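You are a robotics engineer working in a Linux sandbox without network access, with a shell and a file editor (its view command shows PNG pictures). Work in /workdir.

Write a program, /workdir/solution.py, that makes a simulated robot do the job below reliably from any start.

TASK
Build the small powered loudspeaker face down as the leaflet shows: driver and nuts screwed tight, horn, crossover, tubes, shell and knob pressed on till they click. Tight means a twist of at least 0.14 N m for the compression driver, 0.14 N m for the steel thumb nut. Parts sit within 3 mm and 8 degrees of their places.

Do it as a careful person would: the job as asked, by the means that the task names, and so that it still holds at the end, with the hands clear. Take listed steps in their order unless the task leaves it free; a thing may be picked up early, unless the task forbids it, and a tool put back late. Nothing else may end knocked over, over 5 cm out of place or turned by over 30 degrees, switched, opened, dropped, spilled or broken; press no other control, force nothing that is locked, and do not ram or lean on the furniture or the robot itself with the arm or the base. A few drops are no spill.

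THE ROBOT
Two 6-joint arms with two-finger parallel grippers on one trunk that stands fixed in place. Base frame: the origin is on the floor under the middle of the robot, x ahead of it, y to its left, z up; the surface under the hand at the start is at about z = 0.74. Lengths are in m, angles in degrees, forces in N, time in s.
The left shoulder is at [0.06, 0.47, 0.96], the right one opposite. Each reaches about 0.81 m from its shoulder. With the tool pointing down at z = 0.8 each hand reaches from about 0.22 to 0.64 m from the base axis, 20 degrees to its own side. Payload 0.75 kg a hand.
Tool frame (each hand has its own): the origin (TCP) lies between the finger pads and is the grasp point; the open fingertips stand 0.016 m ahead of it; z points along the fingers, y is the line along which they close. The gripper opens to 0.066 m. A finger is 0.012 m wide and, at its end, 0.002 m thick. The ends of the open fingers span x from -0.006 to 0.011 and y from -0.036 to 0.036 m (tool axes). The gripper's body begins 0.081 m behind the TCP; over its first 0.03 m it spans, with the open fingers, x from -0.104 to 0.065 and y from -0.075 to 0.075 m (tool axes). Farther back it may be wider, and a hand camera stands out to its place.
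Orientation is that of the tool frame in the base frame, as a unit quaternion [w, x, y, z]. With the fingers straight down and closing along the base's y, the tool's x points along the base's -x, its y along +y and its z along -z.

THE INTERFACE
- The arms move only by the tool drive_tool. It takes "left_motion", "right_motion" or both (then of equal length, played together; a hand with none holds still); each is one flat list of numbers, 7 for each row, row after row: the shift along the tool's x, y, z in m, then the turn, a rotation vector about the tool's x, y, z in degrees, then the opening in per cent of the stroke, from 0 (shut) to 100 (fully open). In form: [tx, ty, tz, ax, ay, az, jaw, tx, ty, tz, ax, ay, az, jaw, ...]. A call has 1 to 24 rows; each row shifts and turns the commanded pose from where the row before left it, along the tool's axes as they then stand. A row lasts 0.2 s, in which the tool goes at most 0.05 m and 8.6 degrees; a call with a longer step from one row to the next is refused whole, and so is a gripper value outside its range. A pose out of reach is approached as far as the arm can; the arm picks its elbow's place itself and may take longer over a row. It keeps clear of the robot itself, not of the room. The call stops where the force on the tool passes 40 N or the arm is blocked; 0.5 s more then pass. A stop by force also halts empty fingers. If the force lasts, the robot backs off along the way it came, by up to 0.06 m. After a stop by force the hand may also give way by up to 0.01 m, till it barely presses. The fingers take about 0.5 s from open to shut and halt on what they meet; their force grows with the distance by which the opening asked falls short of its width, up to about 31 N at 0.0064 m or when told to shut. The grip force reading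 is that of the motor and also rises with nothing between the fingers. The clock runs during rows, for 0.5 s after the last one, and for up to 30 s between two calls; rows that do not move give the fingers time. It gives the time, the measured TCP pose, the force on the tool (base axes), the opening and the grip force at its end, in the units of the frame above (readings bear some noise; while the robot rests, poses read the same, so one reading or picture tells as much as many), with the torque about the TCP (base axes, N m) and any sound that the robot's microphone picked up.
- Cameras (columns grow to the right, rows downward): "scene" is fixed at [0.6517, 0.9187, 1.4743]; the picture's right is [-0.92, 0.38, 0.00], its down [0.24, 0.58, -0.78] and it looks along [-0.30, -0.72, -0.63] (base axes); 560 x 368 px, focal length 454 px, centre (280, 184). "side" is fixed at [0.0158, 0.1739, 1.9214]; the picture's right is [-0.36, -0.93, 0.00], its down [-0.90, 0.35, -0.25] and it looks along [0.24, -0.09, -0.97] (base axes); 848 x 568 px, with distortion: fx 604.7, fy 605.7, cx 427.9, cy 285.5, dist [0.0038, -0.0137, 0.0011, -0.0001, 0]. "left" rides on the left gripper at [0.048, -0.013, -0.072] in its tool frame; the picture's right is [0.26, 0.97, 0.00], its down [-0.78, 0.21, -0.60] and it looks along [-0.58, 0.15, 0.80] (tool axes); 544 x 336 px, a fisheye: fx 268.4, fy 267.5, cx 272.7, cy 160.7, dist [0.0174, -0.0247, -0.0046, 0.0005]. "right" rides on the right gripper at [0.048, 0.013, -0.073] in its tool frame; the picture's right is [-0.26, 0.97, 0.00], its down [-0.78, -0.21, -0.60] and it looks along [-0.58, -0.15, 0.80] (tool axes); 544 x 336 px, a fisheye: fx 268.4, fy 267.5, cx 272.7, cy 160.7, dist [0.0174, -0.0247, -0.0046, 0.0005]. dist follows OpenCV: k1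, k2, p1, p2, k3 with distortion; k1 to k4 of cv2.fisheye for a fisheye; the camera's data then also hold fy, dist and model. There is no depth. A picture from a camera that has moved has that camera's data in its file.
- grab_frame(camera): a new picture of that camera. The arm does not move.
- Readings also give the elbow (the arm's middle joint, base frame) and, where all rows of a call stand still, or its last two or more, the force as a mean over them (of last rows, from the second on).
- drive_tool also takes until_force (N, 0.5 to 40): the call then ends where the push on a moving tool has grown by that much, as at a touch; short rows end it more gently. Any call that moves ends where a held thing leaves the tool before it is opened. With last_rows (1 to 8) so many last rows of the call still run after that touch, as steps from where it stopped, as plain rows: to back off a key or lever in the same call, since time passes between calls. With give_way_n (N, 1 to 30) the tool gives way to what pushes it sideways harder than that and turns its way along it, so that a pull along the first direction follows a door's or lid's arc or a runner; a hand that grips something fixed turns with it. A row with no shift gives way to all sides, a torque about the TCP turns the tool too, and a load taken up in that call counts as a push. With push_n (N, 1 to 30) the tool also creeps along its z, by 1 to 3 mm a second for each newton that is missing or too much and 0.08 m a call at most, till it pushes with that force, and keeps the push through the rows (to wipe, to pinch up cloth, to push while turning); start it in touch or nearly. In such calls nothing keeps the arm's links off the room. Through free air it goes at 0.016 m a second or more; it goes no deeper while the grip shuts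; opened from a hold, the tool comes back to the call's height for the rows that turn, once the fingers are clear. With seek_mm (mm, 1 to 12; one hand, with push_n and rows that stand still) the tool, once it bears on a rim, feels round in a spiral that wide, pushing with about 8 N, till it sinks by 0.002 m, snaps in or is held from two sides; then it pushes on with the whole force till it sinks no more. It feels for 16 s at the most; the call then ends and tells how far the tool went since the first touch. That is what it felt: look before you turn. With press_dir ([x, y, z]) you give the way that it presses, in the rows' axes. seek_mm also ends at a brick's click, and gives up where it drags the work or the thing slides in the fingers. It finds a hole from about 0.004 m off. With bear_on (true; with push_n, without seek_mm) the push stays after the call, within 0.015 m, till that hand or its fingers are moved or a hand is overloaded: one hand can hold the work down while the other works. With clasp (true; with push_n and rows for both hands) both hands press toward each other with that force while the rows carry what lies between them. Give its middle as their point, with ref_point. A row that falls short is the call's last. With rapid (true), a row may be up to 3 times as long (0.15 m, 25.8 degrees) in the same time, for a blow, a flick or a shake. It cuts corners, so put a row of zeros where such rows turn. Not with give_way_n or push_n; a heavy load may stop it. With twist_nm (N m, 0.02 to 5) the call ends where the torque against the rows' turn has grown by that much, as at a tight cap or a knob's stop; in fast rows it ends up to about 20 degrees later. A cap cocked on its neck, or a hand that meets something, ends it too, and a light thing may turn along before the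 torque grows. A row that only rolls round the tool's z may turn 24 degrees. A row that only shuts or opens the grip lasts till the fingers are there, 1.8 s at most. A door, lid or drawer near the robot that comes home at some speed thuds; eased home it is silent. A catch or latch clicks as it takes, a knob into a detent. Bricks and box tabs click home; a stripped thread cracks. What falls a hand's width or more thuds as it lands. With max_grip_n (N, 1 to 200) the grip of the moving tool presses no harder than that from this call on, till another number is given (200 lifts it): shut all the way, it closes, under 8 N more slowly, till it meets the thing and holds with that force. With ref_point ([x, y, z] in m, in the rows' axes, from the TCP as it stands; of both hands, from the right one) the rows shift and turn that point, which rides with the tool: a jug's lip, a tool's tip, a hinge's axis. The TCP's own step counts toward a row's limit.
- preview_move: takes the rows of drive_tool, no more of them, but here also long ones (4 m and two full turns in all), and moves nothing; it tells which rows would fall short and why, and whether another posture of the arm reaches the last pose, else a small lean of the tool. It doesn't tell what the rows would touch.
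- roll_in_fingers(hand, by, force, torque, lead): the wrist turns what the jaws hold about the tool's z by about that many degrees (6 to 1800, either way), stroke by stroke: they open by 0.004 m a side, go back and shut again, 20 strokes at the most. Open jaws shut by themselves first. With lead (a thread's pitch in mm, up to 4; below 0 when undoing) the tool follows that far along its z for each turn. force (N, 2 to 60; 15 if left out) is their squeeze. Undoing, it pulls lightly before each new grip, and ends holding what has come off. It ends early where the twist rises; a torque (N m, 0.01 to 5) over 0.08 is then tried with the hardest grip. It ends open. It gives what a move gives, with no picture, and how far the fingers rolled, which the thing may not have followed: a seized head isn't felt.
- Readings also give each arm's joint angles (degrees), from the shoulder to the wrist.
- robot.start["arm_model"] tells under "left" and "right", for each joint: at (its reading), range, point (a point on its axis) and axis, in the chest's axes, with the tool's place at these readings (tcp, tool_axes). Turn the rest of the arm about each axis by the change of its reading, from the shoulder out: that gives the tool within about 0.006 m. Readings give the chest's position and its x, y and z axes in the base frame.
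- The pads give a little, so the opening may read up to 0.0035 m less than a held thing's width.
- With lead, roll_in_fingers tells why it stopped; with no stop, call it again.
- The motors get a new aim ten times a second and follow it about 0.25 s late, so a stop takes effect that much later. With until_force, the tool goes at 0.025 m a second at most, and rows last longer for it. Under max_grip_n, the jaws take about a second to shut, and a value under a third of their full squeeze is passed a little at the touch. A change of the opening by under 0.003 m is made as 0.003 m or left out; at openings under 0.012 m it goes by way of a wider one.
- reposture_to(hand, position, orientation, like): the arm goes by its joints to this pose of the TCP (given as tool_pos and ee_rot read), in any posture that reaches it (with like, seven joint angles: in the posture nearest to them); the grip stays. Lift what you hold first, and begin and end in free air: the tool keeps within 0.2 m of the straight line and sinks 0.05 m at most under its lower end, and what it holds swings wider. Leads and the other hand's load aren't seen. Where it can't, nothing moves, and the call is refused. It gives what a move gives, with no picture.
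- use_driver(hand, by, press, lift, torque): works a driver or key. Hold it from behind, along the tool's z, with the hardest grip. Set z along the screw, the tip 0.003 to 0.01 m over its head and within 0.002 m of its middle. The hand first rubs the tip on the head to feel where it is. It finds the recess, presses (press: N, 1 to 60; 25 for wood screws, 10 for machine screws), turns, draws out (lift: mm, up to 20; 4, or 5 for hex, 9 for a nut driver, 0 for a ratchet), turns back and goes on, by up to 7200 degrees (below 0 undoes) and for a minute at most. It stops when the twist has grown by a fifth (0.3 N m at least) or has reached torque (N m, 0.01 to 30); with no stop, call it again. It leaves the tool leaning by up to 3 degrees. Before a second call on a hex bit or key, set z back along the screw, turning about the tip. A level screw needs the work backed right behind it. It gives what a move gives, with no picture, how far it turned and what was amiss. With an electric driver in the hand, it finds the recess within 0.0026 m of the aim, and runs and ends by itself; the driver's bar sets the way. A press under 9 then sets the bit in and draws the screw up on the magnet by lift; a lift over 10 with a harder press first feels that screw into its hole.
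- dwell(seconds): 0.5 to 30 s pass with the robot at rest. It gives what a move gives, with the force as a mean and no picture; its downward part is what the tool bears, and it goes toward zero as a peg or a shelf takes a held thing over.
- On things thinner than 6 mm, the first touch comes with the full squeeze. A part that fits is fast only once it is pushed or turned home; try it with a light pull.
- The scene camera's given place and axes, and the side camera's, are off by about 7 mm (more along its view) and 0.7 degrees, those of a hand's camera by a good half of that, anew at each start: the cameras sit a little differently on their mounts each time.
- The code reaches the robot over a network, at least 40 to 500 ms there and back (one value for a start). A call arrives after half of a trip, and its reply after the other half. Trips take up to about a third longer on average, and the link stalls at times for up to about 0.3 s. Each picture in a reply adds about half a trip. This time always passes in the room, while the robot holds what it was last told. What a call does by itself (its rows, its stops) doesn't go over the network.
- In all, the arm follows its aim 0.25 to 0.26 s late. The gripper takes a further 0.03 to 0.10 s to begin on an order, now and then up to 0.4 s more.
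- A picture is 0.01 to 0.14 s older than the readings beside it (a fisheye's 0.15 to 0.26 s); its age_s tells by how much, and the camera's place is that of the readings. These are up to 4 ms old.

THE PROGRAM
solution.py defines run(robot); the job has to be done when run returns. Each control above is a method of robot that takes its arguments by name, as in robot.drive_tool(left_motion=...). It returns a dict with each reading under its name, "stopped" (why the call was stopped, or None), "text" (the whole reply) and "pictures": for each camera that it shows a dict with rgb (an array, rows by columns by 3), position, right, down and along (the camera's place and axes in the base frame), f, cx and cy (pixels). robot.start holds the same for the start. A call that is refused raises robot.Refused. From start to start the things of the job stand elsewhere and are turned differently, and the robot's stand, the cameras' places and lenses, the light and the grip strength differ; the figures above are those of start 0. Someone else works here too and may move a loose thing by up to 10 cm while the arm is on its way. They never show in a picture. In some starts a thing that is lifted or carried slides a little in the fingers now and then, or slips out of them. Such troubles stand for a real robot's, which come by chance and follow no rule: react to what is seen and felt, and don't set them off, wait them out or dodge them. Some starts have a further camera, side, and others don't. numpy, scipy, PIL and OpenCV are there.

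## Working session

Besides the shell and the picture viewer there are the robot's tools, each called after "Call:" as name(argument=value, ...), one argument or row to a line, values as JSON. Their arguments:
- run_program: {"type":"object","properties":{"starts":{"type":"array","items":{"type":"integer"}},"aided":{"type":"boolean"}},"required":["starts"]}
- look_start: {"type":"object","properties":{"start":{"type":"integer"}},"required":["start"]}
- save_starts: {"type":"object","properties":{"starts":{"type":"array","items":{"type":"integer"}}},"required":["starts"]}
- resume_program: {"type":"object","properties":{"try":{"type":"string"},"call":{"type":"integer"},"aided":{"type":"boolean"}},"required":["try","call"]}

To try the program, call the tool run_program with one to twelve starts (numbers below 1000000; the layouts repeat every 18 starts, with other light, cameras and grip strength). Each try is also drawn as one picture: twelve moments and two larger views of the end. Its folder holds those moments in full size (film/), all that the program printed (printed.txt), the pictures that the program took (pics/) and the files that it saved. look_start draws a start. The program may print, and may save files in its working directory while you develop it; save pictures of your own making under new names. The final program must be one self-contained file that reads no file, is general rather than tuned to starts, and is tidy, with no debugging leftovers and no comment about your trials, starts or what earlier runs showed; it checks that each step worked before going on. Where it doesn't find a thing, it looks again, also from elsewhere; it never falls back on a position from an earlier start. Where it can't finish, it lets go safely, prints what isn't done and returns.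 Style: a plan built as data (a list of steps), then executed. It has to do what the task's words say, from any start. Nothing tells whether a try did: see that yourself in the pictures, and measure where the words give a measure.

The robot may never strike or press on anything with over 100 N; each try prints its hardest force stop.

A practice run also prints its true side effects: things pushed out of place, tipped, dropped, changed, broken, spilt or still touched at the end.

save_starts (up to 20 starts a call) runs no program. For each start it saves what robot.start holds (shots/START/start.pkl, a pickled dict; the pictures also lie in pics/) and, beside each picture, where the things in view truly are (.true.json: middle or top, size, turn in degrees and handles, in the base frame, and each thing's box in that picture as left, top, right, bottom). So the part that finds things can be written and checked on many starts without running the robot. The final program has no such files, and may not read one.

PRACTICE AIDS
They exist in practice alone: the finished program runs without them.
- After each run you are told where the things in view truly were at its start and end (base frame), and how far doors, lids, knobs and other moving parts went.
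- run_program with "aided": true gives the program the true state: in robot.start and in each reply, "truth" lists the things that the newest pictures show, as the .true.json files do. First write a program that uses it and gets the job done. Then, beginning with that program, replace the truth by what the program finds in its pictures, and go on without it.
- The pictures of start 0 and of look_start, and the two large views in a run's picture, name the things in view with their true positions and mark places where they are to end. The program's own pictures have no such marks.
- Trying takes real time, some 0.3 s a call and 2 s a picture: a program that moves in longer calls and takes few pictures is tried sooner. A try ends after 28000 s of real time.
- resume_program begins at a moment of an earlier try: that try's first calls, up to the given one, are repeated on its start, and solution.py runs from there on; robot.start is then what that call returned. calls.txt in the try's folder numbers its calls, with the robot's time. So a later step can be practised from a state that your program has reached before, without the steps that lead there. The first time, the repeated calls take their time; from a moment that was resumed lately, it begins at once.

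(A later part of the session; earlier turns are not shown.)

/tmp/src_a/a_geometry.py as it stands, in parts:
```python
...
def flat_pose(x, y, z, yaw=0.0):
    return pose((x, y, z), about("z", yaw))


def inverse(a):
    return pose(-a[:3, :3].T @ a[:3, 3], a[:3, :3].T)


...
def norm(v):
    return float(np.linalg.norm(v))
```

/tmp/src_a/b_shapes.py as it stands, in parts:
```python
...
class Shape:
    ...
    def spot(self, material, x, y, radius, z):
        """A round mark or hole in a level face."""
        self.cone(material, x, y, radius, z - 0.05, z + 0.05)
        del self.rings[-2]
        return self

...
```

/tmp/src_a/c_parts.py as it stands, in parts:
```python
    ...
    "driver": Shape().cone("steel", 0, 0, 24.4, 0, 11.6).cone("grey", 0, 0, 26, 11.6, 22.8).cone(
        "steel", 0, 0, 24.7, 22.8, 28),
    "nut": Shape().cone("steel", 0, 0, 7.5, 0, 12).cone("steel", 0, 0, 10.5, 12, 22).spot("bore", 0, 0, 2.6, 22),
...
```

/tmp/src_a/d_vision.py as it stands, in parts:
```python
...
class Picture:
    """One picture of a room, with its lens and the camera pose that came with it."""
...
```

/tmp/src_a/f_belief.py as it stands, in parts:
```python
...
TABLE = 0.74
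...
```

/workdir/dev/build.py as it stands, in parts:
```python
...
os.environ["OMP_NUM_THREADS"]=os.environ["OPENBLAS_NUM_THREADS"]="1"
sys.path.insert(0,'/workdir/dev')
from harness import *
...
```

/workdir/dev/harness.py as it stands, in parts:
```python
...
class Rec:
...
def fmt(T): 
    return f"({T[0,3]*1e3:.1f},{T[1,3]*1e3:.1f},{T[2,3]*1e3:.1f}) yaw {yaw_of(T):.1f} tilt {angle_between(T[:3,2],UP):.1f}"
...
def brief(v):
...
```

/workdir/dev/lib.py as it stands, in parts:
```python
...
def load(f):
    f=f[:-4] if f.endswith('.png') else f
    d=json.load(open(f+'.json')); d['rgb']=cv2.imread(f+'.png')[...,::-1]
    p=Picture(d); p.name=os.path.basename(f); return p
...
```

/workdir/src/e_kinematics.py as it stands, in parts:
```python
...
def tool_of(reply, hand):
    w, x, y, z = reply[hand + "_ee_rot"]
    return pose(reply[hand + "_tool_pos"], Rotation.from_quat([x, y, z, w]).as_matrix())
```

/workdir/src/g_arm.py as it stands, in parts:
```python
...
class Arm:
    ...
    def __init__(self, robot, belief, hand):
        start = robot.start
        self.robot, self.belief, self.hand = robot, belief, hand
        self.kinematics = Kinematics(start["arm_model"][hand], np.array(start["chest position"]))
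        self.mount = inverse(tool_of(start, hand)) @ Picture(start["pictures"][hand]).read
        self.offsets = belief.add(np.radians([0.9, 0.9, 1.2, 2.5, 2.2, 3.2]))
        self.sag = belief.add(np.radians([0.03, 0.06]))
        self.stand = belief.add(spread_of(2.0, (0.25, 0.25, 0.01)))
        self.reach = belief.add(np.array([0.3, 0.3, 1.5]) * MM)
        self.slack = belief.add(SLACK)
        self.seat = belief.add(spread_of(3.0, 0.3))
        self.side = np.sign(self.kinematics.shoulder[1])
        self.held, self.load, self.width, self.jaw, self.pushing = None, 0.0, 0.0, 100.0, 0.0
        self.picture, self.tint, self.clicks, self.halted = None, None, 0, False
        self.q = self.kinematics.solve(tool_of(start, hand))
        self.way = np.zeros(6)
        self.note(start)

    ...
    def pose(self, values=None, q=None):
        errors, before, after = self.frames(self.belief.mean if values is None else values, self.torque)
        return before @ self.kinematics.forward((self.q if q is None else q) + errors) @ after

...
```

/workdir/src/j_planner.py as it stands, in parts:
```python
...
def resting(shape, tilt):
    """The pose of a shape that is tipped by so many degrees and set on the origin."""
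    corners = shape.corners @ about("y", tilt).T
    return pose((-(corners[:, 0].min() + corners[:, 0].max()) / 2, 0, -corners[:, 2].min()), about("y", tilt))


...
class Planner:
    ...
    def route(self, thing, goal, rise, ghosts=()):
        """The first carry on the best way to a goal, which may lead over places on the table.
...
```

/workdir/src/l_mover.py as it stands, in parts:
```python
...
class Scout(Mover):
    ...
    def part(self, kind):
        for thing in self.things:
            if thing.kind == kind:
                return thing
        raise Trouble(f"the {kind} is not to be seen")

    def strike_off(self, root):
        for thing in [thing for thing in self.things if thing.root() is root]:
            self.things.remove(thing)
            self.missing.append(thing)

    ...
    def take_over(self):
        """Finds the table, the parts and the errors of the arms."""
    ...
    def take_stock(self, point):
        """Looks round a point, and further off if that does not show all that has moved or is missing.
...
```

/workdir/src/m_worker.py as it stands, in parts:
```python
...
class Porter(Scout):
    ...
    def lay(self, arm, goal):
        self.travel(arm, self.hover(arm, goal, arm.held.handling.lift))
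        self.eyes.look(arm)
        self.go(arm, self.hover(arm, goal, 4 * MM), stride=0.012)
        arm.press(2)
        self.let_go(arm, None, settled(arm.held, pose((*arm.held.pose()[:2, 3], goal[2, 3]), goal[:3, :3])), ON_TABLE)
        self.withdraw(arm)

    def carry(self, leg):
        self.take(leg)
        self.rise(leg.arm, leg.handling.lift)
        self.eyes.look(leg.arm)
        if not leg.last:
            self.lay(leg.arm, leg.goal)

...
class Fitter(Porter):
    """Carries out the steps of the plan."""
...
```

View /tmp/m1.png

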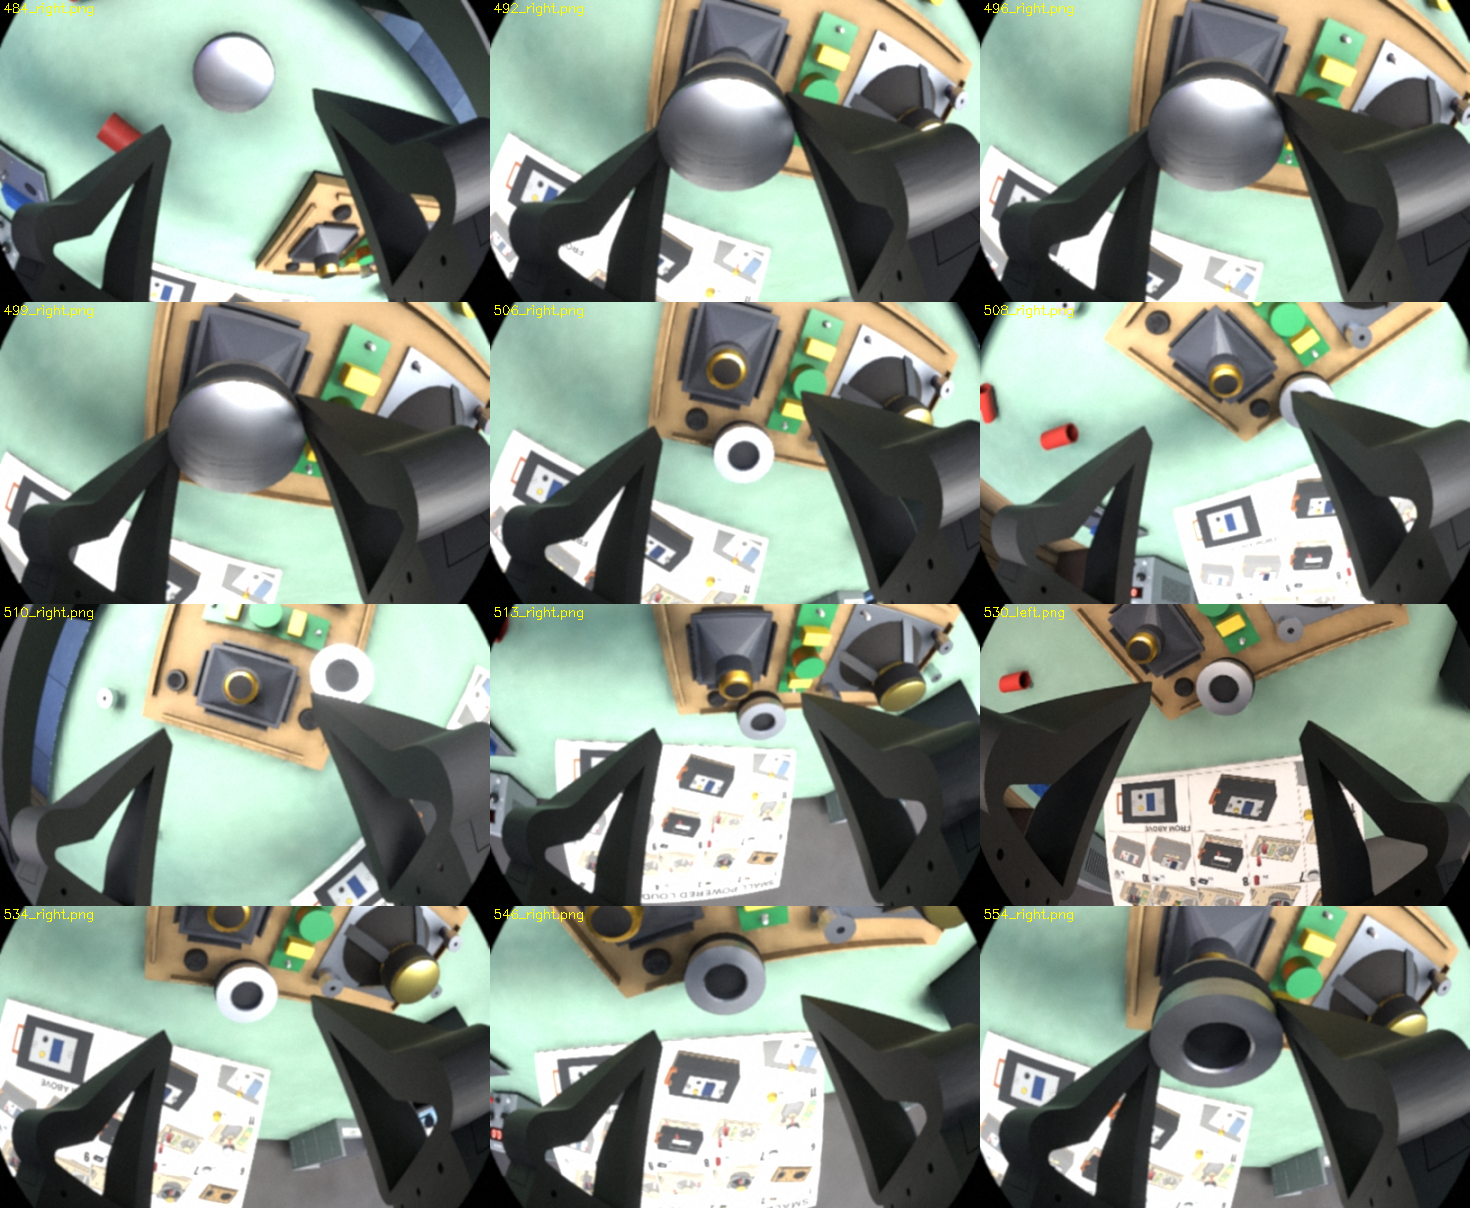

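```bash
cd /workdir; sed -n 1,70p src/c_parts.py | grep -n -A8 "def horn_shape"; cat src/h_eyes.py; sed -n 1,151p src/b_shapes.py
```

```text
47:def horn_shape():
48-    shape = Shape().box("grey", 0, 0, 60, 80, 0, 3).box("grey", 0, 0, 52, 72, 3, 21.8, (22, 22))
49-    shape.cone("black", 0, 0, 15, 21.8, 36).cone("brass", 0, 0, 12.4, 36, 43.3)
50-    return shape.cone("brass", 0, 0, 12.4, 43.3, 44.9, 8.9).spot("black", 0, 0, 8.8, 45)
51-
52-
53-def crossover_shape():
54-    shape = Shape().box("green", 0, 0, 30, 110, 0, 1.7).cone("copper", 0, 0, 11.6, 1.7, 19)
55-    shape.cone("green", 0, 0, 13.1, 19, 20)
# ---------------------------------------------------------------- looking

POOR_MATCH, FAIR_MATCH, GOOD_MATCH, CLEAR_MATCH = 0.33, 0.41, 0.5, 0.65
WHOLLY_IN_VIEW = 0.2
CREEP_IN_HAND, CREEP_ON_TABLE = ((0.5, 0.1, 0.5), (0.2, 0.8, 0.2)), ((0.1, 0.1, 0), (0, 0, 0.05))


class HandPicture(Picture):
    """A picture of a hand camera, with the arm's reading and the edges that things should show in it."""

    def __init__(self, arm, reply, room):
        super().__init__(reply["pictures"][arm.hand], room)
        self.arm, self.reading, self.pose, self.fingers, self.seen = arm, arm.reply, arm.camera(), [], {}

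    @property
    def fresh(self):
        return self.reading is self.arm.reply

    def shows(self, thing, alone=False):
        """Share of the edges of a thing and of the parts on it that are there; -1 if too few are in view."""
        edges = [e for t, e in self.seen.items() if thing is (t if alone else t.root())]
        weight = sum(e.weight.sum() for e in edges)
        return sum(e.support() * e.weight.sum() for e in edges) / weight if weight > 8 else -1.0


class Eyes:
    """Takes pictures with the hand cameras and fits the belief to them."""

    def __init__(self, robot, belief, room):
        self.robot, self.belief, self.room, self.things = robot, belief, room, room.things

    def snap(self, arm, reply=None):
        """The hand camera's picture in a reply, or a new one."""
        arm.picture = HandPicture(arm, reply or self.robot.grab_frame(camera=arm.hand), self.room)
        return arm.picture

    @staticmethod
    def fingers(arm, values=None):
        tool = inverse(arm.camera_seat(values))
        apart = pose((0, arm.opening / 2, 0))
        return [(FINGER, tool @ apart), (FINGER, tool @ MIRROR @ apart)]

    def in_view(self, arm, picture):
        camera = inverse(arm.camera())
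        return [thing for thing in self.things
                if picture.sees(picture.project(apply(camera @ thing.pose(), thing.shape.corners))).any()]

    def fitter(self, arm, picture, group, others=(), looser=np.zeros(6), moved=np.zeros(6)):
        """A fit of a group of things, or of the fingers if it is empty, and the values that it works on."""
        slot = np.unique([*arm.seat, *(i for thing in group for i in (*thing.slots(), *arm.slots()))])
        mean, cov = self.belief.mean.copy(), self.belief.cov[np.ix_(slot, slot)]
        if group:
            own = np.searchsorted(slot, group[0].root().slot)
            cov[own, own] += looser ** 2
            mean[slot[own]] += moved
        camera = inverse(arm.camera())
        hiding = [(t.shape, camera @ t.pose()) for t in others] + (self.fingers(arm) if group else [])

        def bodies_of(step):
            values = mean.copy()
            values[slot] += step
            view = inverse(arm.camera(values))
            return [(t.shape, view @ t.pose(values)) for t in group] or self.fingers(arm, values)

        return slot, Fit(picture, bodies_of, hiding, cov)

    def find_seat(self, arm, picture):
        """Finds from the fingers how the camera sits on the hand."""
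        slot, fit = self.fitter(arm, picture, [])
        results = []
        for offset in np.vstack([np.zeros(3), 4 * MM * np.eye(3), -4 * MM * np.eye(3)]):
            fit.x = np.linalg.solve(fit.root, np.r_[offset, 0, 0, 0])
            results.append((fit.refine((20, 10, 4, 2)).support(), fit.values, fit.cov))
        self.belief.revise(slot, *max(results, key=lambda result: result[0])[1:])

    @staticmethod
    def upsets(arm, root, support):
        """How a thing that shows only so well may have moved or sunk in the fingers: spreads with their shifts."""
        if support < GOOD_MATCH:
            yield spread_of(4, 8) if root.parent else spread_of((9, 9, 0), (0, 0, 5)), np.zeros(6)
        if support < CLEAR_MATCH and root is arm.held and arm.load and root.shape.size < WHOLLY_IN_VIEW:
            for sunk in (5 * MM, 11 * MM):
                yield spread_of((3, 0.5, 3), (1, 4, 1)), np.r_[arm.pose()[2, :3] * (-sunk, 0, -sunk), 0, 0, 0]

    def match(self, arm, picture, group, others, insist):
        """Fits a rigid group of things; if told to insist, also further off than they were thought to be."""
        slot, fit = self.fitter(arm, picture, group, others)
        if not fit.settle():
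            return {}
        root, least, better = group[0].root(), max(POOR_MATCH, fit.support()) + 0.1, []
        for upset in self.upsets(arm, root, fit.support()) if insist and fit.weight() > 15 else ():
            _, wider = self.fitter(arm, picture, group, others, *upset)
            if wider.settle() and wider.support() > least and wider.found() > 1.25 * fit.found():
                better.append((wider, *upset))
        if better:
            log('  upset', root.kind, round(fit.support(), 2), [(round(b[0].support(), 2), round(1e3 * norm(b[2]))) for b in better])
            fit, looser, moved = max(better, key=lambda option: option[0].support())
            self.belief.loosen(root.slot, looser)
            self.belief.mean[root.slot] += moved
        if fit.support() > POOR_MATCH:
            self.belief.revise(slot, fit.values, fit.cov)
        return {thing: edges for thing, edges in zip(group, fit.edges) if edges.weight.sum() > 5}

    def absorb(self, arm, picture):
        """Fits the belief to a picture."""
        things, eye, groups, seen = self.in_view(arm, picture), arm.camera()[:3, 3], {}, {}
        for thing in things:
            groups.setdefault(thing.root(), []).append(thing)
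        distance = {root: np.linalg.norm(apply(root.pose(), root.shape.corners) - eye, axis=1).min() for root in groups}
        size = {root: root.shape.size / distance[root] for root in groups}
        for rank, root in enumerate(sorted(groups, key=lambda root: (root is not arm.held, -size[root]))):
            if rank < 2 or distance[root] < 0.3 or rank < 6 and distance[root] < 0.45:
                root.loosen(*(CREEP_IN_HAND if root is arm.held else CREEP_ON_TABLE))
                others = [thing for thing in things if thing.root() is not root]
                seen.update(self.match(arm, picture, groups[root], others, distance[root] < 0.25))
        picture.pose, picture.fingers, picture.seen = arm.camera(), self.fingers(arm), seen
        return picture

    def look(self, arm):
        return self.absorb(arm, self.snap(arm))

    def surplus(self, picture, thing, place):
        """By how much the edges that a thing would have near a place are more there than not."""
        view, pivot = inverse(picture.pose), pose(apply(place, thing.shape.corners.mean(0)))
        others = picture.fingers + [(t.shape, view @ t.pose()) for t in self.things if t is not thing]
        fit = Fit(picture, lambda step: [(thing.shape, view @ pivot @ nudge(step) @ inverse(pivot) @ place)], others,
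                  np.diag(spread_of((2.5, 2.5, 1), (1, 1, 8)) ** 2), 2.0)
        return fit.found() - 0.5 * fit.weight() if fit.settle() else 0.0

    def review(self, pictures):
        """Fits the belief to earlier pictures."""
        for picture in pictures:
            now = picture.arm.reply
            picture.arm.note(picture.reading)
            self.absorb(picture.arm, picture)
            picture.arm.note(now)
# ---------------------------------------------------------------- shapes

# Rough colours. None stands for bare metal, which may look like anything.
COLOURS = {
    "table": (150, 195, 155), "wood": (185, 145, 85), "black": (38, 38, 38), "white": (205, 205, 200),
    "grey": (85, 85, 90), "green": (45, 130, 70), "yellow": (215, 175, 45), "red": (185, 45, 40),
    "blue": (45, 85, 165), "orange": (215, 115, 45), "copper": (110, 70, 30), "finger": (28, 30, 26),
    "shell": (58, 58, 62), "bore": (40, 45, 42), "brass": None, "steel": None, "plate": None, "unknown": None,
}
MATERIALS = list(COLOURS)
PALETTE = np.array([COLOURS[m] or (np.nan,) * 3 for m in MATERIALS], float)
BOX_FACES = ((0, 1, 2, 3), (4, 5, 6, 7), (0, 1, 5, 4), (1, 2, 6, 5), (2, 3, 7, 6), (3, 0, 4, 7))
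BOX_EDGES = [(i, (i + 1) % 4) for i in range(4)] + [(4 + i, 4 + (i + 1) % 4) for i in range(4)] + [
    (i, i + 4) for i in range(4)]


class Shape:
    """A rigid thing made of six-sided blocks and upright cones, given in mm and kept in m."""

    def __init__(self):
        self.blocks, self.faces, self.cones, self.lines, self.rings = [], [], [], [], []
        self.corners = np.zeros((0, 3))
        self.sampled, self.skins = {}, {}

    def hull(self, material, corners, edges=BOX_EDGES):
        corners = np.array(corners, float) * MM
        planes = []
        for face in BOX_FACES:
            a, b, c, d = corners[list(face)]
            self.faces.append((a, b, c, d))
            normal = unit(np.cross(c - a, d - b))
            normal *= np.sign(normal @ (a - corners.mean(0)))
            planes.append(np.r_[normal, (corners @ normal).max()])
        self.blocks.append((np.array(planes), MATERIALS.index(material)))
        self.lines += [(corners[i], corners[j]) for i, j in edges]
        self.corners = np.vstack([self.corners, corners])
        return self

    def box(self, material, x, y, length, width, bottom, top, taper=None, edges=BOX_EDGES):
        levels = ((length, width, bottom), (*(taper or (length, width)), top))
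        return self.hull(material, [(x + i * a / 2, y + j * b / 2, z) for a, b, z in levels
                                    for i, j in ((-1, -1), (1, -1), (1, 1), (-1, 1))], edges)

    def cone(self, material, x, y, radius, bottom, top, top_radius=None):
        top_radius = radius if top_radius is None else top_radius
        self.cones.append(np.r_[np.array([x, y, radius, top_radius, bottom, top]) * MM, MATERIALS.index(material)])
        for r, z in ((radius, bottom), (top_radius, top)):
            self.rings.append(np.array([x, y, z, r]) * MM)
            rim = [(x + r * np.cos(a), y + r * np.sin(a), z) for a in np.arange(8) * np.pi / 4]
            self.corners = np.vstack([self.corners, np.array(rim) * MM])
        return self

    def spot(self, material, x, y, radius, z):
        """A round mark or hole in a level face."""
        self.cone(material, x, y, radius, z - 0.05, z + 0.05)
        del self.rings[-2]
        return self

    @cached_property
    def size(self):
        return norm(np.ptp(self.corners, axis=0))

    def skin(self, spacing):
        """Points all over the surface."""
        def shares(length):
            return np.linspace(0, 1, int(length / spacing) + 2)[:, None]

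        if spacing not in self.skins:
            parts = []
            for a, b, c, d in self.faces:
                u, v = shares(max(norm(b - a), norm(c - d))), shares(max(norm(d - a), norm(c - b)))[:, None]
                parts.append(((1 - v) * (a + u * (b - a)) + v * (d + u * (c - d))).reshape(-1, 3))
            for x, y, r0, r1, z0, z1, _ in self.cones:
                profile = np.array([(0, z0), (r0, z0), (r1, z1), (0, z1)])
                for r, z in np.vstack([a + shares(norm(b - a)) * (b - a) for a, b in zip(profile, profile[1:])]):
                    angles = 2 * np.pi * shares(2 * np.pi * r)
                    parts.append(np.c_[x + r * np.cos(angles), y + r * np.sin(angles), z + 0 * angles])
            self.skins[spacing] = np.vstack(parts)
        return self.skins[spacing]

    def outline(self, eye, spacing):
        """Points on all edges and on the cones' contours as seen from eye, with the edges' directions."""
        key = round(np.log(spacing) * 4)
        spacing = np.exp(key / 4)
        if key not in self.sampled:
            parts = [along_line(a, b, spacing) for a, b in self.lines]
            for x, y, z, r in self.rings:
                count = max(8, int(2 * np.pi * r / spacing))
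                a = np.arange(count) * 2 * np.pi / count
                parts.append(np.c_[x + r * np.cos(a), y + r * np.sin(a), z + 0 * a, -np.sin(a), np.cos(a), 0 * a])
            self.sampled[key] = np.vstack(parts)
        parts = [self.sampled[key]]
        for x, y, r0, r1, z0, z1, _ in self.cones:
            away = np.hypot(eye[0] - x, eye[1] - y)
            at_eye = r0 + (r1 - r0) * (eye[2] - z0) / (z1 - z0)
            if z1 - z0 > 1.5 * MM and abs(at_eye) < away:
                for side in (-1, 1):
                    a = np.arctan2(eye[1] - y, eye[0] - x) + side * np.arccos(at_eye / away)
                    ends = [np.array([x + r * np.cos(a), y + r * np.sin(a), z]) for r, z in ((r0, z0), (r1, z1))]
                    parts.append(along_line(*ends, spacing))
        both = np.vstack(parts)
        return both[:, :3], both[:, 3:]

    def cast(self, eye, rays):
        """Distance, material and face number of the first hit of each unit ray from eye."""
        count = len(rays)
        depth, material, face = np.full(count, np.inf), np.zeros(count, int), np.zeros(count, int)
        low, high = self.corners.min(0) - 5 * MM, self.corners.max(0) + 5 * MM
        rays = np.where(np.abs(rays) < 1e-9, 1e-9, rays)
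        t0, t1 = (low - eye) / rays, (high - eye) / rays
        chosen = np.flatnonzero(np.maximum(np.minimum(t0, t1).max(1), 0) < np.maximum(t0, t1).min(1))
        if not len(chosen):
            return depth, material, face
        d = rays[chosen]
        hits, kinds, faces = [], [], []
        for planes, kind in self.blocks:
            slope = planes[:, :3] @ d.T
            with np.errstate(divide="ignore", invalid="ignore"):
                t = (planes[:, 3] - planes[:, :3] @ eye)[:, None] / slope
            entering = np.where(slope < 0, t, -np.inf)
            enter, leave = entering.max(0), np.where(slope >= 0, t, np.inf).min(0)
            hits.append(np.where((enter < leave) & (enter > 0), enter, np.inf))
            kinds.append(kind)
            faces.append(np.rint(planes[:, :3] @ (7, 31, 101)).astype(int)[entering.argmax(0)])
        for x, y, r0, r1, z0, z1, kind in self.cones:
            flare = (r1 - r0) / (z1 - z0)
            ox, oy, at_eye = eye[0] - x, eye[1] - y, r0 + flare * (eye[2] - z0)
            a = d[:, 0] ** 2 + d[:, 1] ** 2 - (flare * d[:, 2]) ** 2
            b = ox * d[:, 0] + oy * d[:, 1] - at_eye * flare * d[:, 2]
            with np.errstate(divide="ignore", invalid="ignore"):
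                wall = (-b - np.sqrt(b * b - a * (ox * ox + oy * oy - at_eye ** 2))) / a
            height = eye[2] + wall * d[:, 2]
            wall = np.where((height >= z0) & (height <= z1) & (wall > 0), wall, np.inf)
            z, r = (z1, r1) if eye[2] > z1 else (z0, r0)
            cap = (z - eye[2]) / d[:, 2]
            cap = np.where((cap > 0) & (np.hypot(ox + cap * d[:, 0], oy + cap * d[:, 1]) <= r), cap, np.inf)
            hits.append(np.minimum(wall, cap))
            kinds.append(int(kind))
            faces.append(np.where(cap < wall, 101, 500))
        first, columns = np.argmin(hits, 0), np.arange(len(d))
        depth[chosen] = np.array(hits)[first, columns]
        material[chosen], face[chosen] = np.array(kinds)[first], np.array(faces)[first, columns]
        return depth, material, face


def along_line(a, b, spacing):
    count = max(1, int(round(norm(b - a) / spacing)))
    share = (np.arange(count)[:, None] + 0.5) / count
    return np.c_[a + share * (b - a), np.tile(unit(b - a), (count, 1))]
```

```bash
cd /workdir; python3 - <<'EOF'
import sys; sys.path.insert(0,'/workdir/dev'); from ed import sub
sub('src/c_parts.py',('''        "steel", 0, 0, 24.7, 22.8, 28),''','''        "steel", 0, 0, 24.7, 22.8, 28).spot("bore", 0, 0, 12.8, 0),'''))
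EOF
cat > solution.py <<'EOF'
import os,sys
os.environ["OMP_NUM_THREADS"]=os.environ["OPENBLAS_NUM_THREADS"]="1"
sys.path.insert(0,'/workdir/dev')
from harness import *
def run(robot):
    import traceback
    r=Rec(robot); w=Fitter(r); r.arms=w.arms; w.take_over()
    t=w.part('driver'); P=flat_pose(*t.pose()[:2,3],TABLE)
    def truth(): return [(u['centre'],u['tilt']) for u in r.truth if 'driver' in u['name']]
    def upright():
        for k in range(5):
            leg=w.planner.route(t,P,0.0); print('leg',leg and brief(leg)[:120])
            w.carry(leg)
            if leg.last: w.lay(leg.arm,leg.goal)
            print('  now',fmt(t.pose()),truth())
            if leg.last: return
    try:
        t.anchor=t.anchor@resting(t.shape,180)
        SH=t.shape; upright()
        w.strike_off(t); w.take_stock(P[:3,3]); print('found',t in w.things,fmt(t.pose()),truth())
        upright(); w.strike_off(t); w.take_stock(P[:3,3]); print('found',t in w.things,fmt(t.pose()),truth())
    except Exception: print(traceback.format_exc()[-500:])
EOF
python3 - <<'EOF'
import cv2,numpy as np
P='/workdir/runs/038_start188/pics/'
ims=[cv2.resize(cv2.imread(P+f'{n}_right.png')[20:250,150:400],None,fx=2.2,fy=2.2,interpolation=cv2.INTER_CUBIC) for n in(494,496,499)]
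cv2.imwrite('/tmp/m2.png',np.hstack(ims))
EOF
grep -n "" runs/038_start188/calls.txt | sed -n '448,470p' | cut -d: -f2- | tr '\n' ';'
```

```text
448 831.1 s grab_frame;449 833.5 s drive_tool;450 835.2 s drive_tool;451 835.4 s grab_frame;452 837.9 s drive_tool;453 839.2 s drive_tool;454 841.0 s drive_tool;455 842.7 s drive_tool;456 843.9 s drive_tool;457 845.8 s drive_tool;458 846.0 s grab_frame;459 849.8 s drive_tool;460 850.1 s grab_frame;461 853.2 s drive_tool;462 853.5 s grab_frame;463 858.7 s drive_tool;464 859.0 s grab_frame;465 861.2 s drive_tool;466 862.6 s drive_tool;467 864.8 s drive_tool;468 865.0 s grab_frame;469 869.6 s drive_tool;470 869.8 s grab_frame;
```

View /tmp/m2.png

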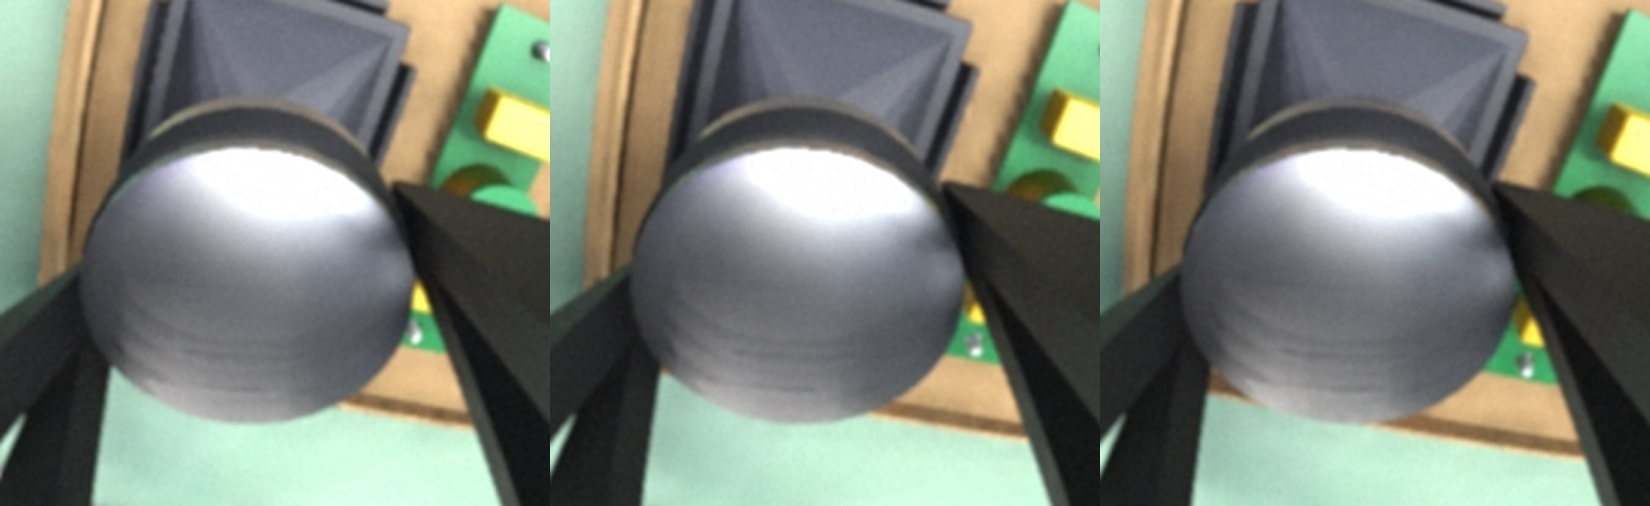

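Call:
run_program(
  starts=[4,8,14],
  aided=true,
)

```text
start 4: the program ran to its end; ended at 429 s after 197 calls; force stops 0; side effects: none; picture: runs/039_start4/film.png
truly, at the start (base frame, m): speaker baffle middle [0.49, 0.13, 0.759], turned -90.0 degrees; woofer middle [0.545, -0.112, 0.768], turned -79.0 degrees; amplifier plate middle [0.536, -0.322, 0.756], turned 165.0 degrees; tweeter horn middle [0.412, -0.101, 0.762], turned 14.0 degrees; compression driver middle [0.289, -0.094, 0.754], turned -97.0 degrees; crossover board middle [0.379, -0.273, 0.75], turned 20.0 degrees; red port tube middle [0.298, -0.251, 0.753], turned 78.0 degrees; red port tube middle [0.333, -0.404, 0.753], turned 46.0 degrees; rear shell middle [0.474, 0.511, 0.795], turned 77.0 degrees; steel thumb nut middle [0.337, 0.279, 0.751], turned -114.0 degrees; steel thumb nut middle [0.304, 0.091, 0.751], turned 121.0 degrees; steel thumb nut middle [0.345, -0.066, 0.751], turned 89.0 degrees; steel thumb nut middle [0.285, -0.162, 0.751], turned -6.0 degrees; yellow volume knob middle [0.356, 0.15, 0.748], turned -1.0 degrees
truly, at the end (base frame, m): speaker baffle middle [0.49, 0.13, 0.759], turned -90.0 degrees; woofer middle [0.545, -0.112, 0.768], turned -79.0 degrees; amplifier plate middle [0.536, -0.322, 0.756], turned 165.0 degrees; tweeter horn middle [0.412, -0.101, 0.762], turned 14.0 degrees; compression driver middle [0.29, -0.095, 0.754], turned -68.0 degrees; crossover board middle [0.379, -0.273, 0.75], turned 20.0 degrees; red port tube middle [0.298, -0.251, 0.753], turned 78.0 degrees; red port tube middle [0.333, -0.404, 0.753], turned 46.0 degrees; rear shell middle [0.474, 0.511, 0.795], turned 77.0 degrees; steel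 thumb nut middle [0.337, 0.279, 0.751], turned -114.0 degrees; steel thumb nut middle [0.304, 0.091, 0.751], turned 121.0 degrees; steel thumb nut middle [0.345, -0.066, 0.751], turned 89.0 degrees; steel thumb nut middle [0.285, -0.162, 0.751], turned -6.0 degrees; yellow volume knob middle [0.356, 0.15, 0.748], turned -1.0 degrees
truly, parts that move: bench power supply volts knob turns from 0 (shut) to 270 (open) degrees: 0 at the start, 0 to 0 on the way, 0 at the end; bench power supply amps knob turns from 0 (shut) to 270 (open) degrees: 0 at the start, 0 to 0 on the way, 0 at the end
leg Leg(left driver tilt 48 from (287.2,-95.4,767.9) yaw -17.9 tilt 180.0 to (307.6,643.8,766.0) yaw 100.0 tilt 90.0 cost 7.
  now (307.1,641.8,766.0) yaw -80.4 tilt 90.0 [([0.315, 0.621, 0.766], 90)]
leg Leg(left driver tilt 6 from (307.1,641.8,766.0) yaw -80.4 tilt 90.0 to (327.4,223.8,766.0) yaw 80.0 tilt 90.0 cost 0.8 l
  now (330.4,223.2,766.0) yaw -99.5 tilt 90.0 [([0.33, 0.205, 0.766], 90)]
leg Leg(left driver tilt 42 from (330.4,223.2,766.0) yaw -99.5 tilt 90.0 to (287.2,-95.4,740.0) yaw -120.0 tilt 0.0 cost 10.
  now (287.3,-96.4,740.1) yaw -120.0 tilt 0.0 [([0.29, -0.096, 0.754], 180)]
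found True (286.4,-97.1,768.2) yaw 6.6 tilt 179.1 [([0.29, -0.096, 0.754], 180)]
leg Leg(left driver tilt 48 from (286.4,-97.1,768.2) yaw 6.6 tilt 179.1 to (307.6,628.8,766.0) yaw 100.0 tilt 90.0 cost 8.0 
  now (306.0,628.9,766.0) yaw -80.0 tilt 90.0 [([0.313, 0.612, 0.766], 90)]
leg Leg(left driver tilt 6 from (306.0,628.9,766.0) yaw -80.0 tilt 90.0 to (297.4,586.2,766.0) yaw -80.0 tilt 90.0 cost 0.8 
  now (303.8,587.8,766.0) yaw 99.7 tilt 90.0 [([0.307, 0.601, 0.766], 90)]
leg Leg(left driver tilt 42 from (303.8,587.8,766.0) yaw 99.7 tilt 90.0 to (287.2,-95.4,740.0) yaw -120.0 tilt 0.0 cost 7.8 
  now (288.0,-95.7,739.8) yaw -120.0 tilt 0.0 [([0.29, -0.095, 0.754], 0)]
found True (286.9,-96.8,740.0) yaw 0.0 tilt 0.0 [([0.29, -0.095, 0.754], 0)]

start 8: the program ran to its end; ended at 172 s after 69 calls; force stops 0; side effects: none; picture: runs/039_start8/film.png
truly, at the start (base frame, m): speaker baffle middle [0.421, 0.038, 0.759], turned -85.0 degrees; woofer middle [0.523, -0.196, 0.768], turned -83.0 degrees; amplifier plate middle [0.579, -0.429, 0.756], turned -178.0 degrees; tweeter horn middle [0.371, -0.174, 0.762], turned 83.0 degrees; compression driver middle [0.278, -0.223, 0.754], turned -90.0 degrees; crossover board middle [0.337, -0.469, 0.75], turned -53.0 degrees; red port tube middle [0.376, -0.27, 0.753], turned -17.0 degrees; red port tube middle [0.253, -0.337, 0.753], turned -144.0 degrees; rear shell middle [0.472, 0.475, 0.795], turned 72.0 degrees; steel thumb nut middle [0.412, 0.246, 0.751], turned 126.0 degrees; steel thumb nut middle [0.275, 0.128, 0.751], turned -107.0 degrees; steel thumb nut middle [0.275, -0.117, 0.751], turned -29.0 degrees; steel thumb nut middle [0.258, -0.024, 0.751], turned 64.0 degrees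; yellow volume knob middle [0.244, 0.076, 0.748], turned 172.0 degrees; leaflet middle [0.714, -0.047, 0.873], turned -91.0 degrees
truly, at the end (base frame, m): speaker baffle middle [0.421, 0.038, 0.759], turned -85.0 degrees; woofer middle [0.523, -0.196, 0.768], turned -83.0 degrees; amplifier plate middle [0.579, -0.429, 0.756], turned -178.0 degrees; tweeter horn middle [0.371, -0.174, 0.762], turned 83.0 degrees; compression driver middle [0.278, -0.223, 0.754], turned -90.0 degrees; crossover board middle [0.337, -0.469, 0.75], turned -53.0 degrees; red port tube middle [0.376, -0.27, 0.753], turned -17.0 degrees; red port tube middle [0.253, -0.337, 0.753], turned -144.0 degrees; rear shell middle [0.472, 0.475, 0.795], turned 72.0 degrees; steel thumb nut middle [0.412, 0.246, 0.751], turned 126.0 degrees; steel thumb nut middle [0.275, 0.128, 0.751], turned -107.0 degrees; steel thumb nut middle [0.275, -0.117, 0.751], turned -29.0 degrees; steel thumb nut middle [0.258, -0.024, 0.751], turned 64.0 degrees; yellow volume knob middle [0.244, 0.076, 0.748], turned 172.0 degrees
truly, parts that move: bench power supply amps knob turns from 0 (shut) to 270 (open) degrees: 0 at the start, 0 to 0 on the way, 0 at the end; bench power supply volts knob turns from 0 (shut) to 270 (open) degrees: 0 at the start, 0 to 0 on the way, 0 at the end
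leg Leg(right driver tilt 48 from (286.0,-224.4,767.8) yaw -151.3 tilt 180.0 to (432.4,-511.2,766.0) yaw 80.0 tilt 90.0 cost
~~~~~~~^^^^^
  File "/workdir/src/m_worker.py", line 42, in take
    self.reach_for(arm, thing, lambda: thing.pose() @ leg.grip, handling.opening())
    ~~~~~~~~~~~~~~^^^^^^^^^^^^^^^^^^^^^^^^^^^^^^^^^^^^^^^^^^^^^^^^^^^^^^^^^^^^^^^^^
  File "/workdir/src/m_worker.py", line 32, in reach_for
    self.check(arm, thing)
    ~~~~~~~~~~^^^^^^^^^^^^
  File "/workdir/src/m_worker.py", line 25, in check
    raise Trouble(f"the {thing.kind} is not where it was")
lib.Trouble: the driver is not where it was

start 14: the program ran to its end; ended at 166 s after 68 calls; force stops 0; side effects: none; picture: runs/039_start14/film.png
truly, at the start (base frame, m): speaker baffle middle [0.48, 0.071, 0.759], turned -92.0 degrees; woofer middle [0.569, -0.16, 0.768], turned -96.0 degrees; amplifier plate middle [0.588, -0.4, 0.756], turned -127.0 degrees; tweeter horn middle [0.378, -0.227, 0.762], turned -105.0 degrees; compression driver middle [0.434, -0.393, 0.754], turned 23.0 degrees; crossover board middle [0.329, -0.414, 0.75], turned 39.0 degrees; red port tube middle [0.335, -0.033, 0.753], turned -32.0 degrees; red port tube middle [0.261, -0.028, 0.753], turned 122.0 degrees; rear shell middle [0.462, 0.418, 0.795], turned 141.0 degrees; steel thumb nut middle [0.333, 0.053, 0.751], turned -96.0 degrees; steel thumb nut middle [0.354, -0.118, 0.751], turned 79.0 degrees; steel thumb nut middle [0.304, 0.131, 0.751], turned 40.0 degrees; steel thumb nut middle [0.397, -0.321, 0.751], turned 82.0 degrees; yellow volume knob middle [0.445, -0.114, 0.748], turned -67.0 degrees
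truly, at the end (base frame, m): speaker baffle middle [0.48, 0.071, 0.759], turned -92.0 degrees; woofer middle [0.569, -0.16, 0.768], turned -96.0 degrees; amplifier plate middle [0.588, -0.4, 0.756], turned -127.0 degrees; tweeter horn middle [0.378, -0.227, 0.762], turned -105.0 degrees; compression driver middle [0.434, -0.393, 0.754], turned 23.0 degrees; crossover board middle [0.329, -0.414, 0.75], turned 39.0 degrees; red port tube middle [0.335, -0.033, 0.753], turned -32.0 degrees; red port tube middle [0.261, -0.028, 0.753], turned 122.0 degrees; rear shell middle [0.462, 0.418, 0.795], turned 141.0 degrees; steel thumb nut middle [0.333, 0.053, 0.751], turned -96.0 degrees; steel thumb nut middle [0.354, -0.118, 0.751], turned 79.0 degrees; steel thumb nut middle [0.304, 0.131, 0.751], turned 40.0 degrees; steel thumb nut middle [0.397, -0.321, 0.751], turned 82.0 degrees; yellow volume knob middle [0.445, -0.114, 0.748], turned -67.0 degrees; bench power supply volts knob middle [0.83, -0.456, 0.814], turned to 0.0 degrees (shut 0.0, open 270.0); bench power supply amps knob middle [0.823, -0.521, 0.814], turned to 0.0 degrees (shut 0.0, open 270.0)
truly, parts that move: bench power supply amps knob turns from 0 (shut) to 270 (open) degrees: 0 at the start, 0 to 0 on the way, 0 at the end; bench power supply volts knob turns from 0 (shut) to 270 (open) degrees: 0 at the start, 0 to 0 on the way, 0 at the end; power button slides from 0 (shut) to 2 (open) mm: -0 at the start, -0 to -0 on the way, -0 at the end
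leg Leg(right driver tilt 48 from (439.2,-395.6,768.0) yaw -104.6 tilt 180.0 to (432.4,-496.2,766.0) yaw 80.0 tilt 90.0 cost
~~~~~~~^^^^^
  File "/workdir/src/m_worker.py", line 42, in take
    self.reach_for(arm, thing, lambda: thing.pose() @ leg.grip, handling.opening())
    ~~~~~~~~~~~~~~^^^^^^^^^^^^^^^^^^^^^^^^^^^^^^^^^^^^^^^^^^^^^^^^^^^^^^^^^^^^^^^^^
  File "/workdir/src/m_worker.py", line 32, in reach_for
    self.check(arm, thing)
    ~~~~~~~~~~^^^^^^^^^^^^
  File "/workdir/src/m_worker.py", line 25, in check
    raise Trouble(f"the {thing.kind} is not where it was")
lib.Trouble: the driver is not where it was
```

```bash
cd /workdir; cat > /tmp/t5.py <<'EOF'
import sys; sys.path.insert(0,'/workdir/dev')
from harness import *
st=pickle.load(open('/workdir/runs/034_start164/start.pkl','rb'))
M={h:inverse(tool_of(st,h))@Picture(st['pictures'][h]).read for h in ('left','right')}
tiles=[]
for run,(x,y) in (('038_start188',(.403,-.031)),('037_start180',(.379,-.072)),('037_start181',(.423,-.053)),('037_start185',(.426,-.039)),('038_start192',(.356,-.015)),('038_start194',(.374,-.024))):
    fs=sorted(glob.glob(f'/workdir/runs/{run}/pics/*_right.png'),key=lambda f:int(os.path.basename(f).split('_')[0])); L=[]
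    for f in fs:
        d=json.load(open(f[:-4]+'.json')); R=np.array([d['right'],d['down'],d['along']]).T; T=pose(d['position'],R)@inverse(M['right']); L.append((f,T))
    c=[i for i,(f,T) in enumerate(L) if norm(T[:2,3]-(x,y))<.02 and T[2,3]>.845 and T[2,2]<-.97 and L[i-1][1][2,3]<.8 and norm(L[i-1][1][:2,3]-(x,y))>.05]
    if not c: print(run,'none'); continue
    i=c[0]; print(run,[(os.path.basename(f)[:3],int(T[2,3]*1e3)) for f,T in L[i-3:i+5]],np.round(L[i][1][:3,2],2))
    col=[]
    for j in (i-2,i-1,i+1):
        im=cv2.imread(L[j][0])[20:250,140:400].copy(); cv2.putText(im,run[-3:]+' '+os.path.basename(L[j][0])[:3],(4,16),0,.5,(0,255,255),1); col.append(im)
    tiles.append(np.vstack(col))
cv2.imwrite('/tmp/m3.png',np.hstack(tiles))
EOF
python3 /tmp/t5.py
```

```text
038_start188 [('484', 833), ('486', 794), ('490', 786), ('492', 857), ('494', 841), ('496', 832), ('499', 824), ('506', 876)] [-0.03  0.02 -1.  ]
037_start180 [('467', 835), ('469', 795), ('474', 787), ('476', 855), ('478', 843), ('480', 831), ('483', 824), ('490', 877)] [-0.02 -0.01 -1.  ]
037_start181 [('457', 834), ('459', 794), ('463', 788), ('466', 857), ('468', 845), ('471', 833), ('474', 826), ('481', 876)] [-0.03  0.01 -1.  ]
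037_start185 [('519', 833), ('521', 794), ('526', 785), ('528', 859), ('530', 841), ('532', 833), ('535', 825), ('542', 878)] [ 0.07  0.13 -0.99]
038_start192 [('536', 833), ('538', 795), ('542', 787), ('546', 857), ('548', 841), ('550', 831), ('552', 841), ('554', 831)] [-0.    0.01 -1.  ]
038_start194 [('566', 830), ('568', 794), ('572', 786), ('575', 849), ('577', 835), ('579', 827), ('581', 839), ('583', 826)] [ 0.13  0.07 -0.99]
```

View /tmp/m3.png

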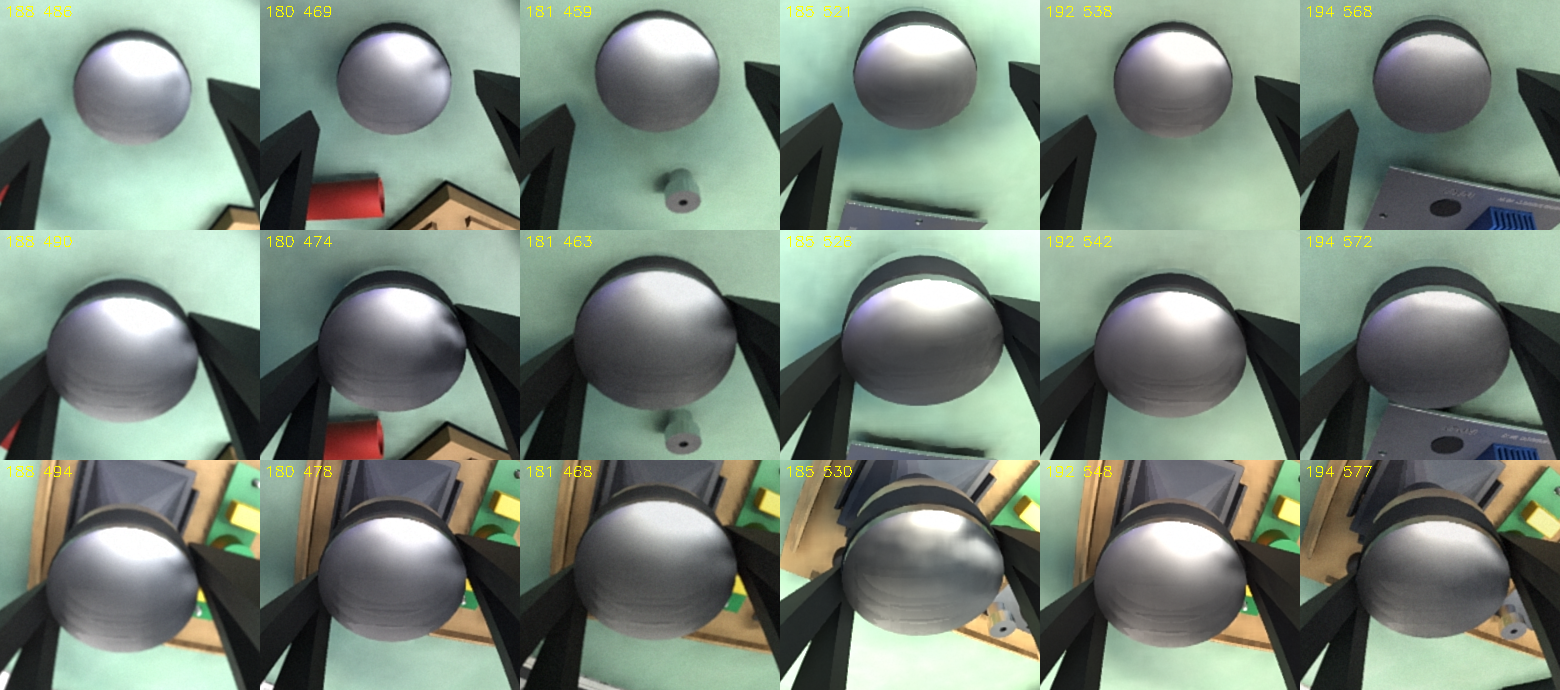

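```bash
cd /workdir; python3 dev/build.py; cp solution.py old/solution_040.py; cp -r src old/src_040; diff old/solution_037.py solution.py; grep -n "open(\|import \|truth" solution.py | head -20
```

```text
2748 lines
316c316
<         "steel", 0, 0, 24.7, 22.8, 28),
---
>         "steel", 0, 0, 24.7, 22.8, 28).spot("bore", 0, 0, 12.8, 0),
8:import itertools
9:from dataclasses import dataclass, replace
10:from functools import cached_property
12:import cv2
13:import numpy as np
14:from scipy.optimize import linear_sum_assignment
15:from scipy.spatial.transform import Rotation
1683:        def in_the_open(some, up=0.0):
1687:        last = in_the_open(goal[None], rise)[0] if aside else among(relief, goal, rise)
1688:        lay, unchecked = in_the_open(places), np.ones(len(places), bool)
```

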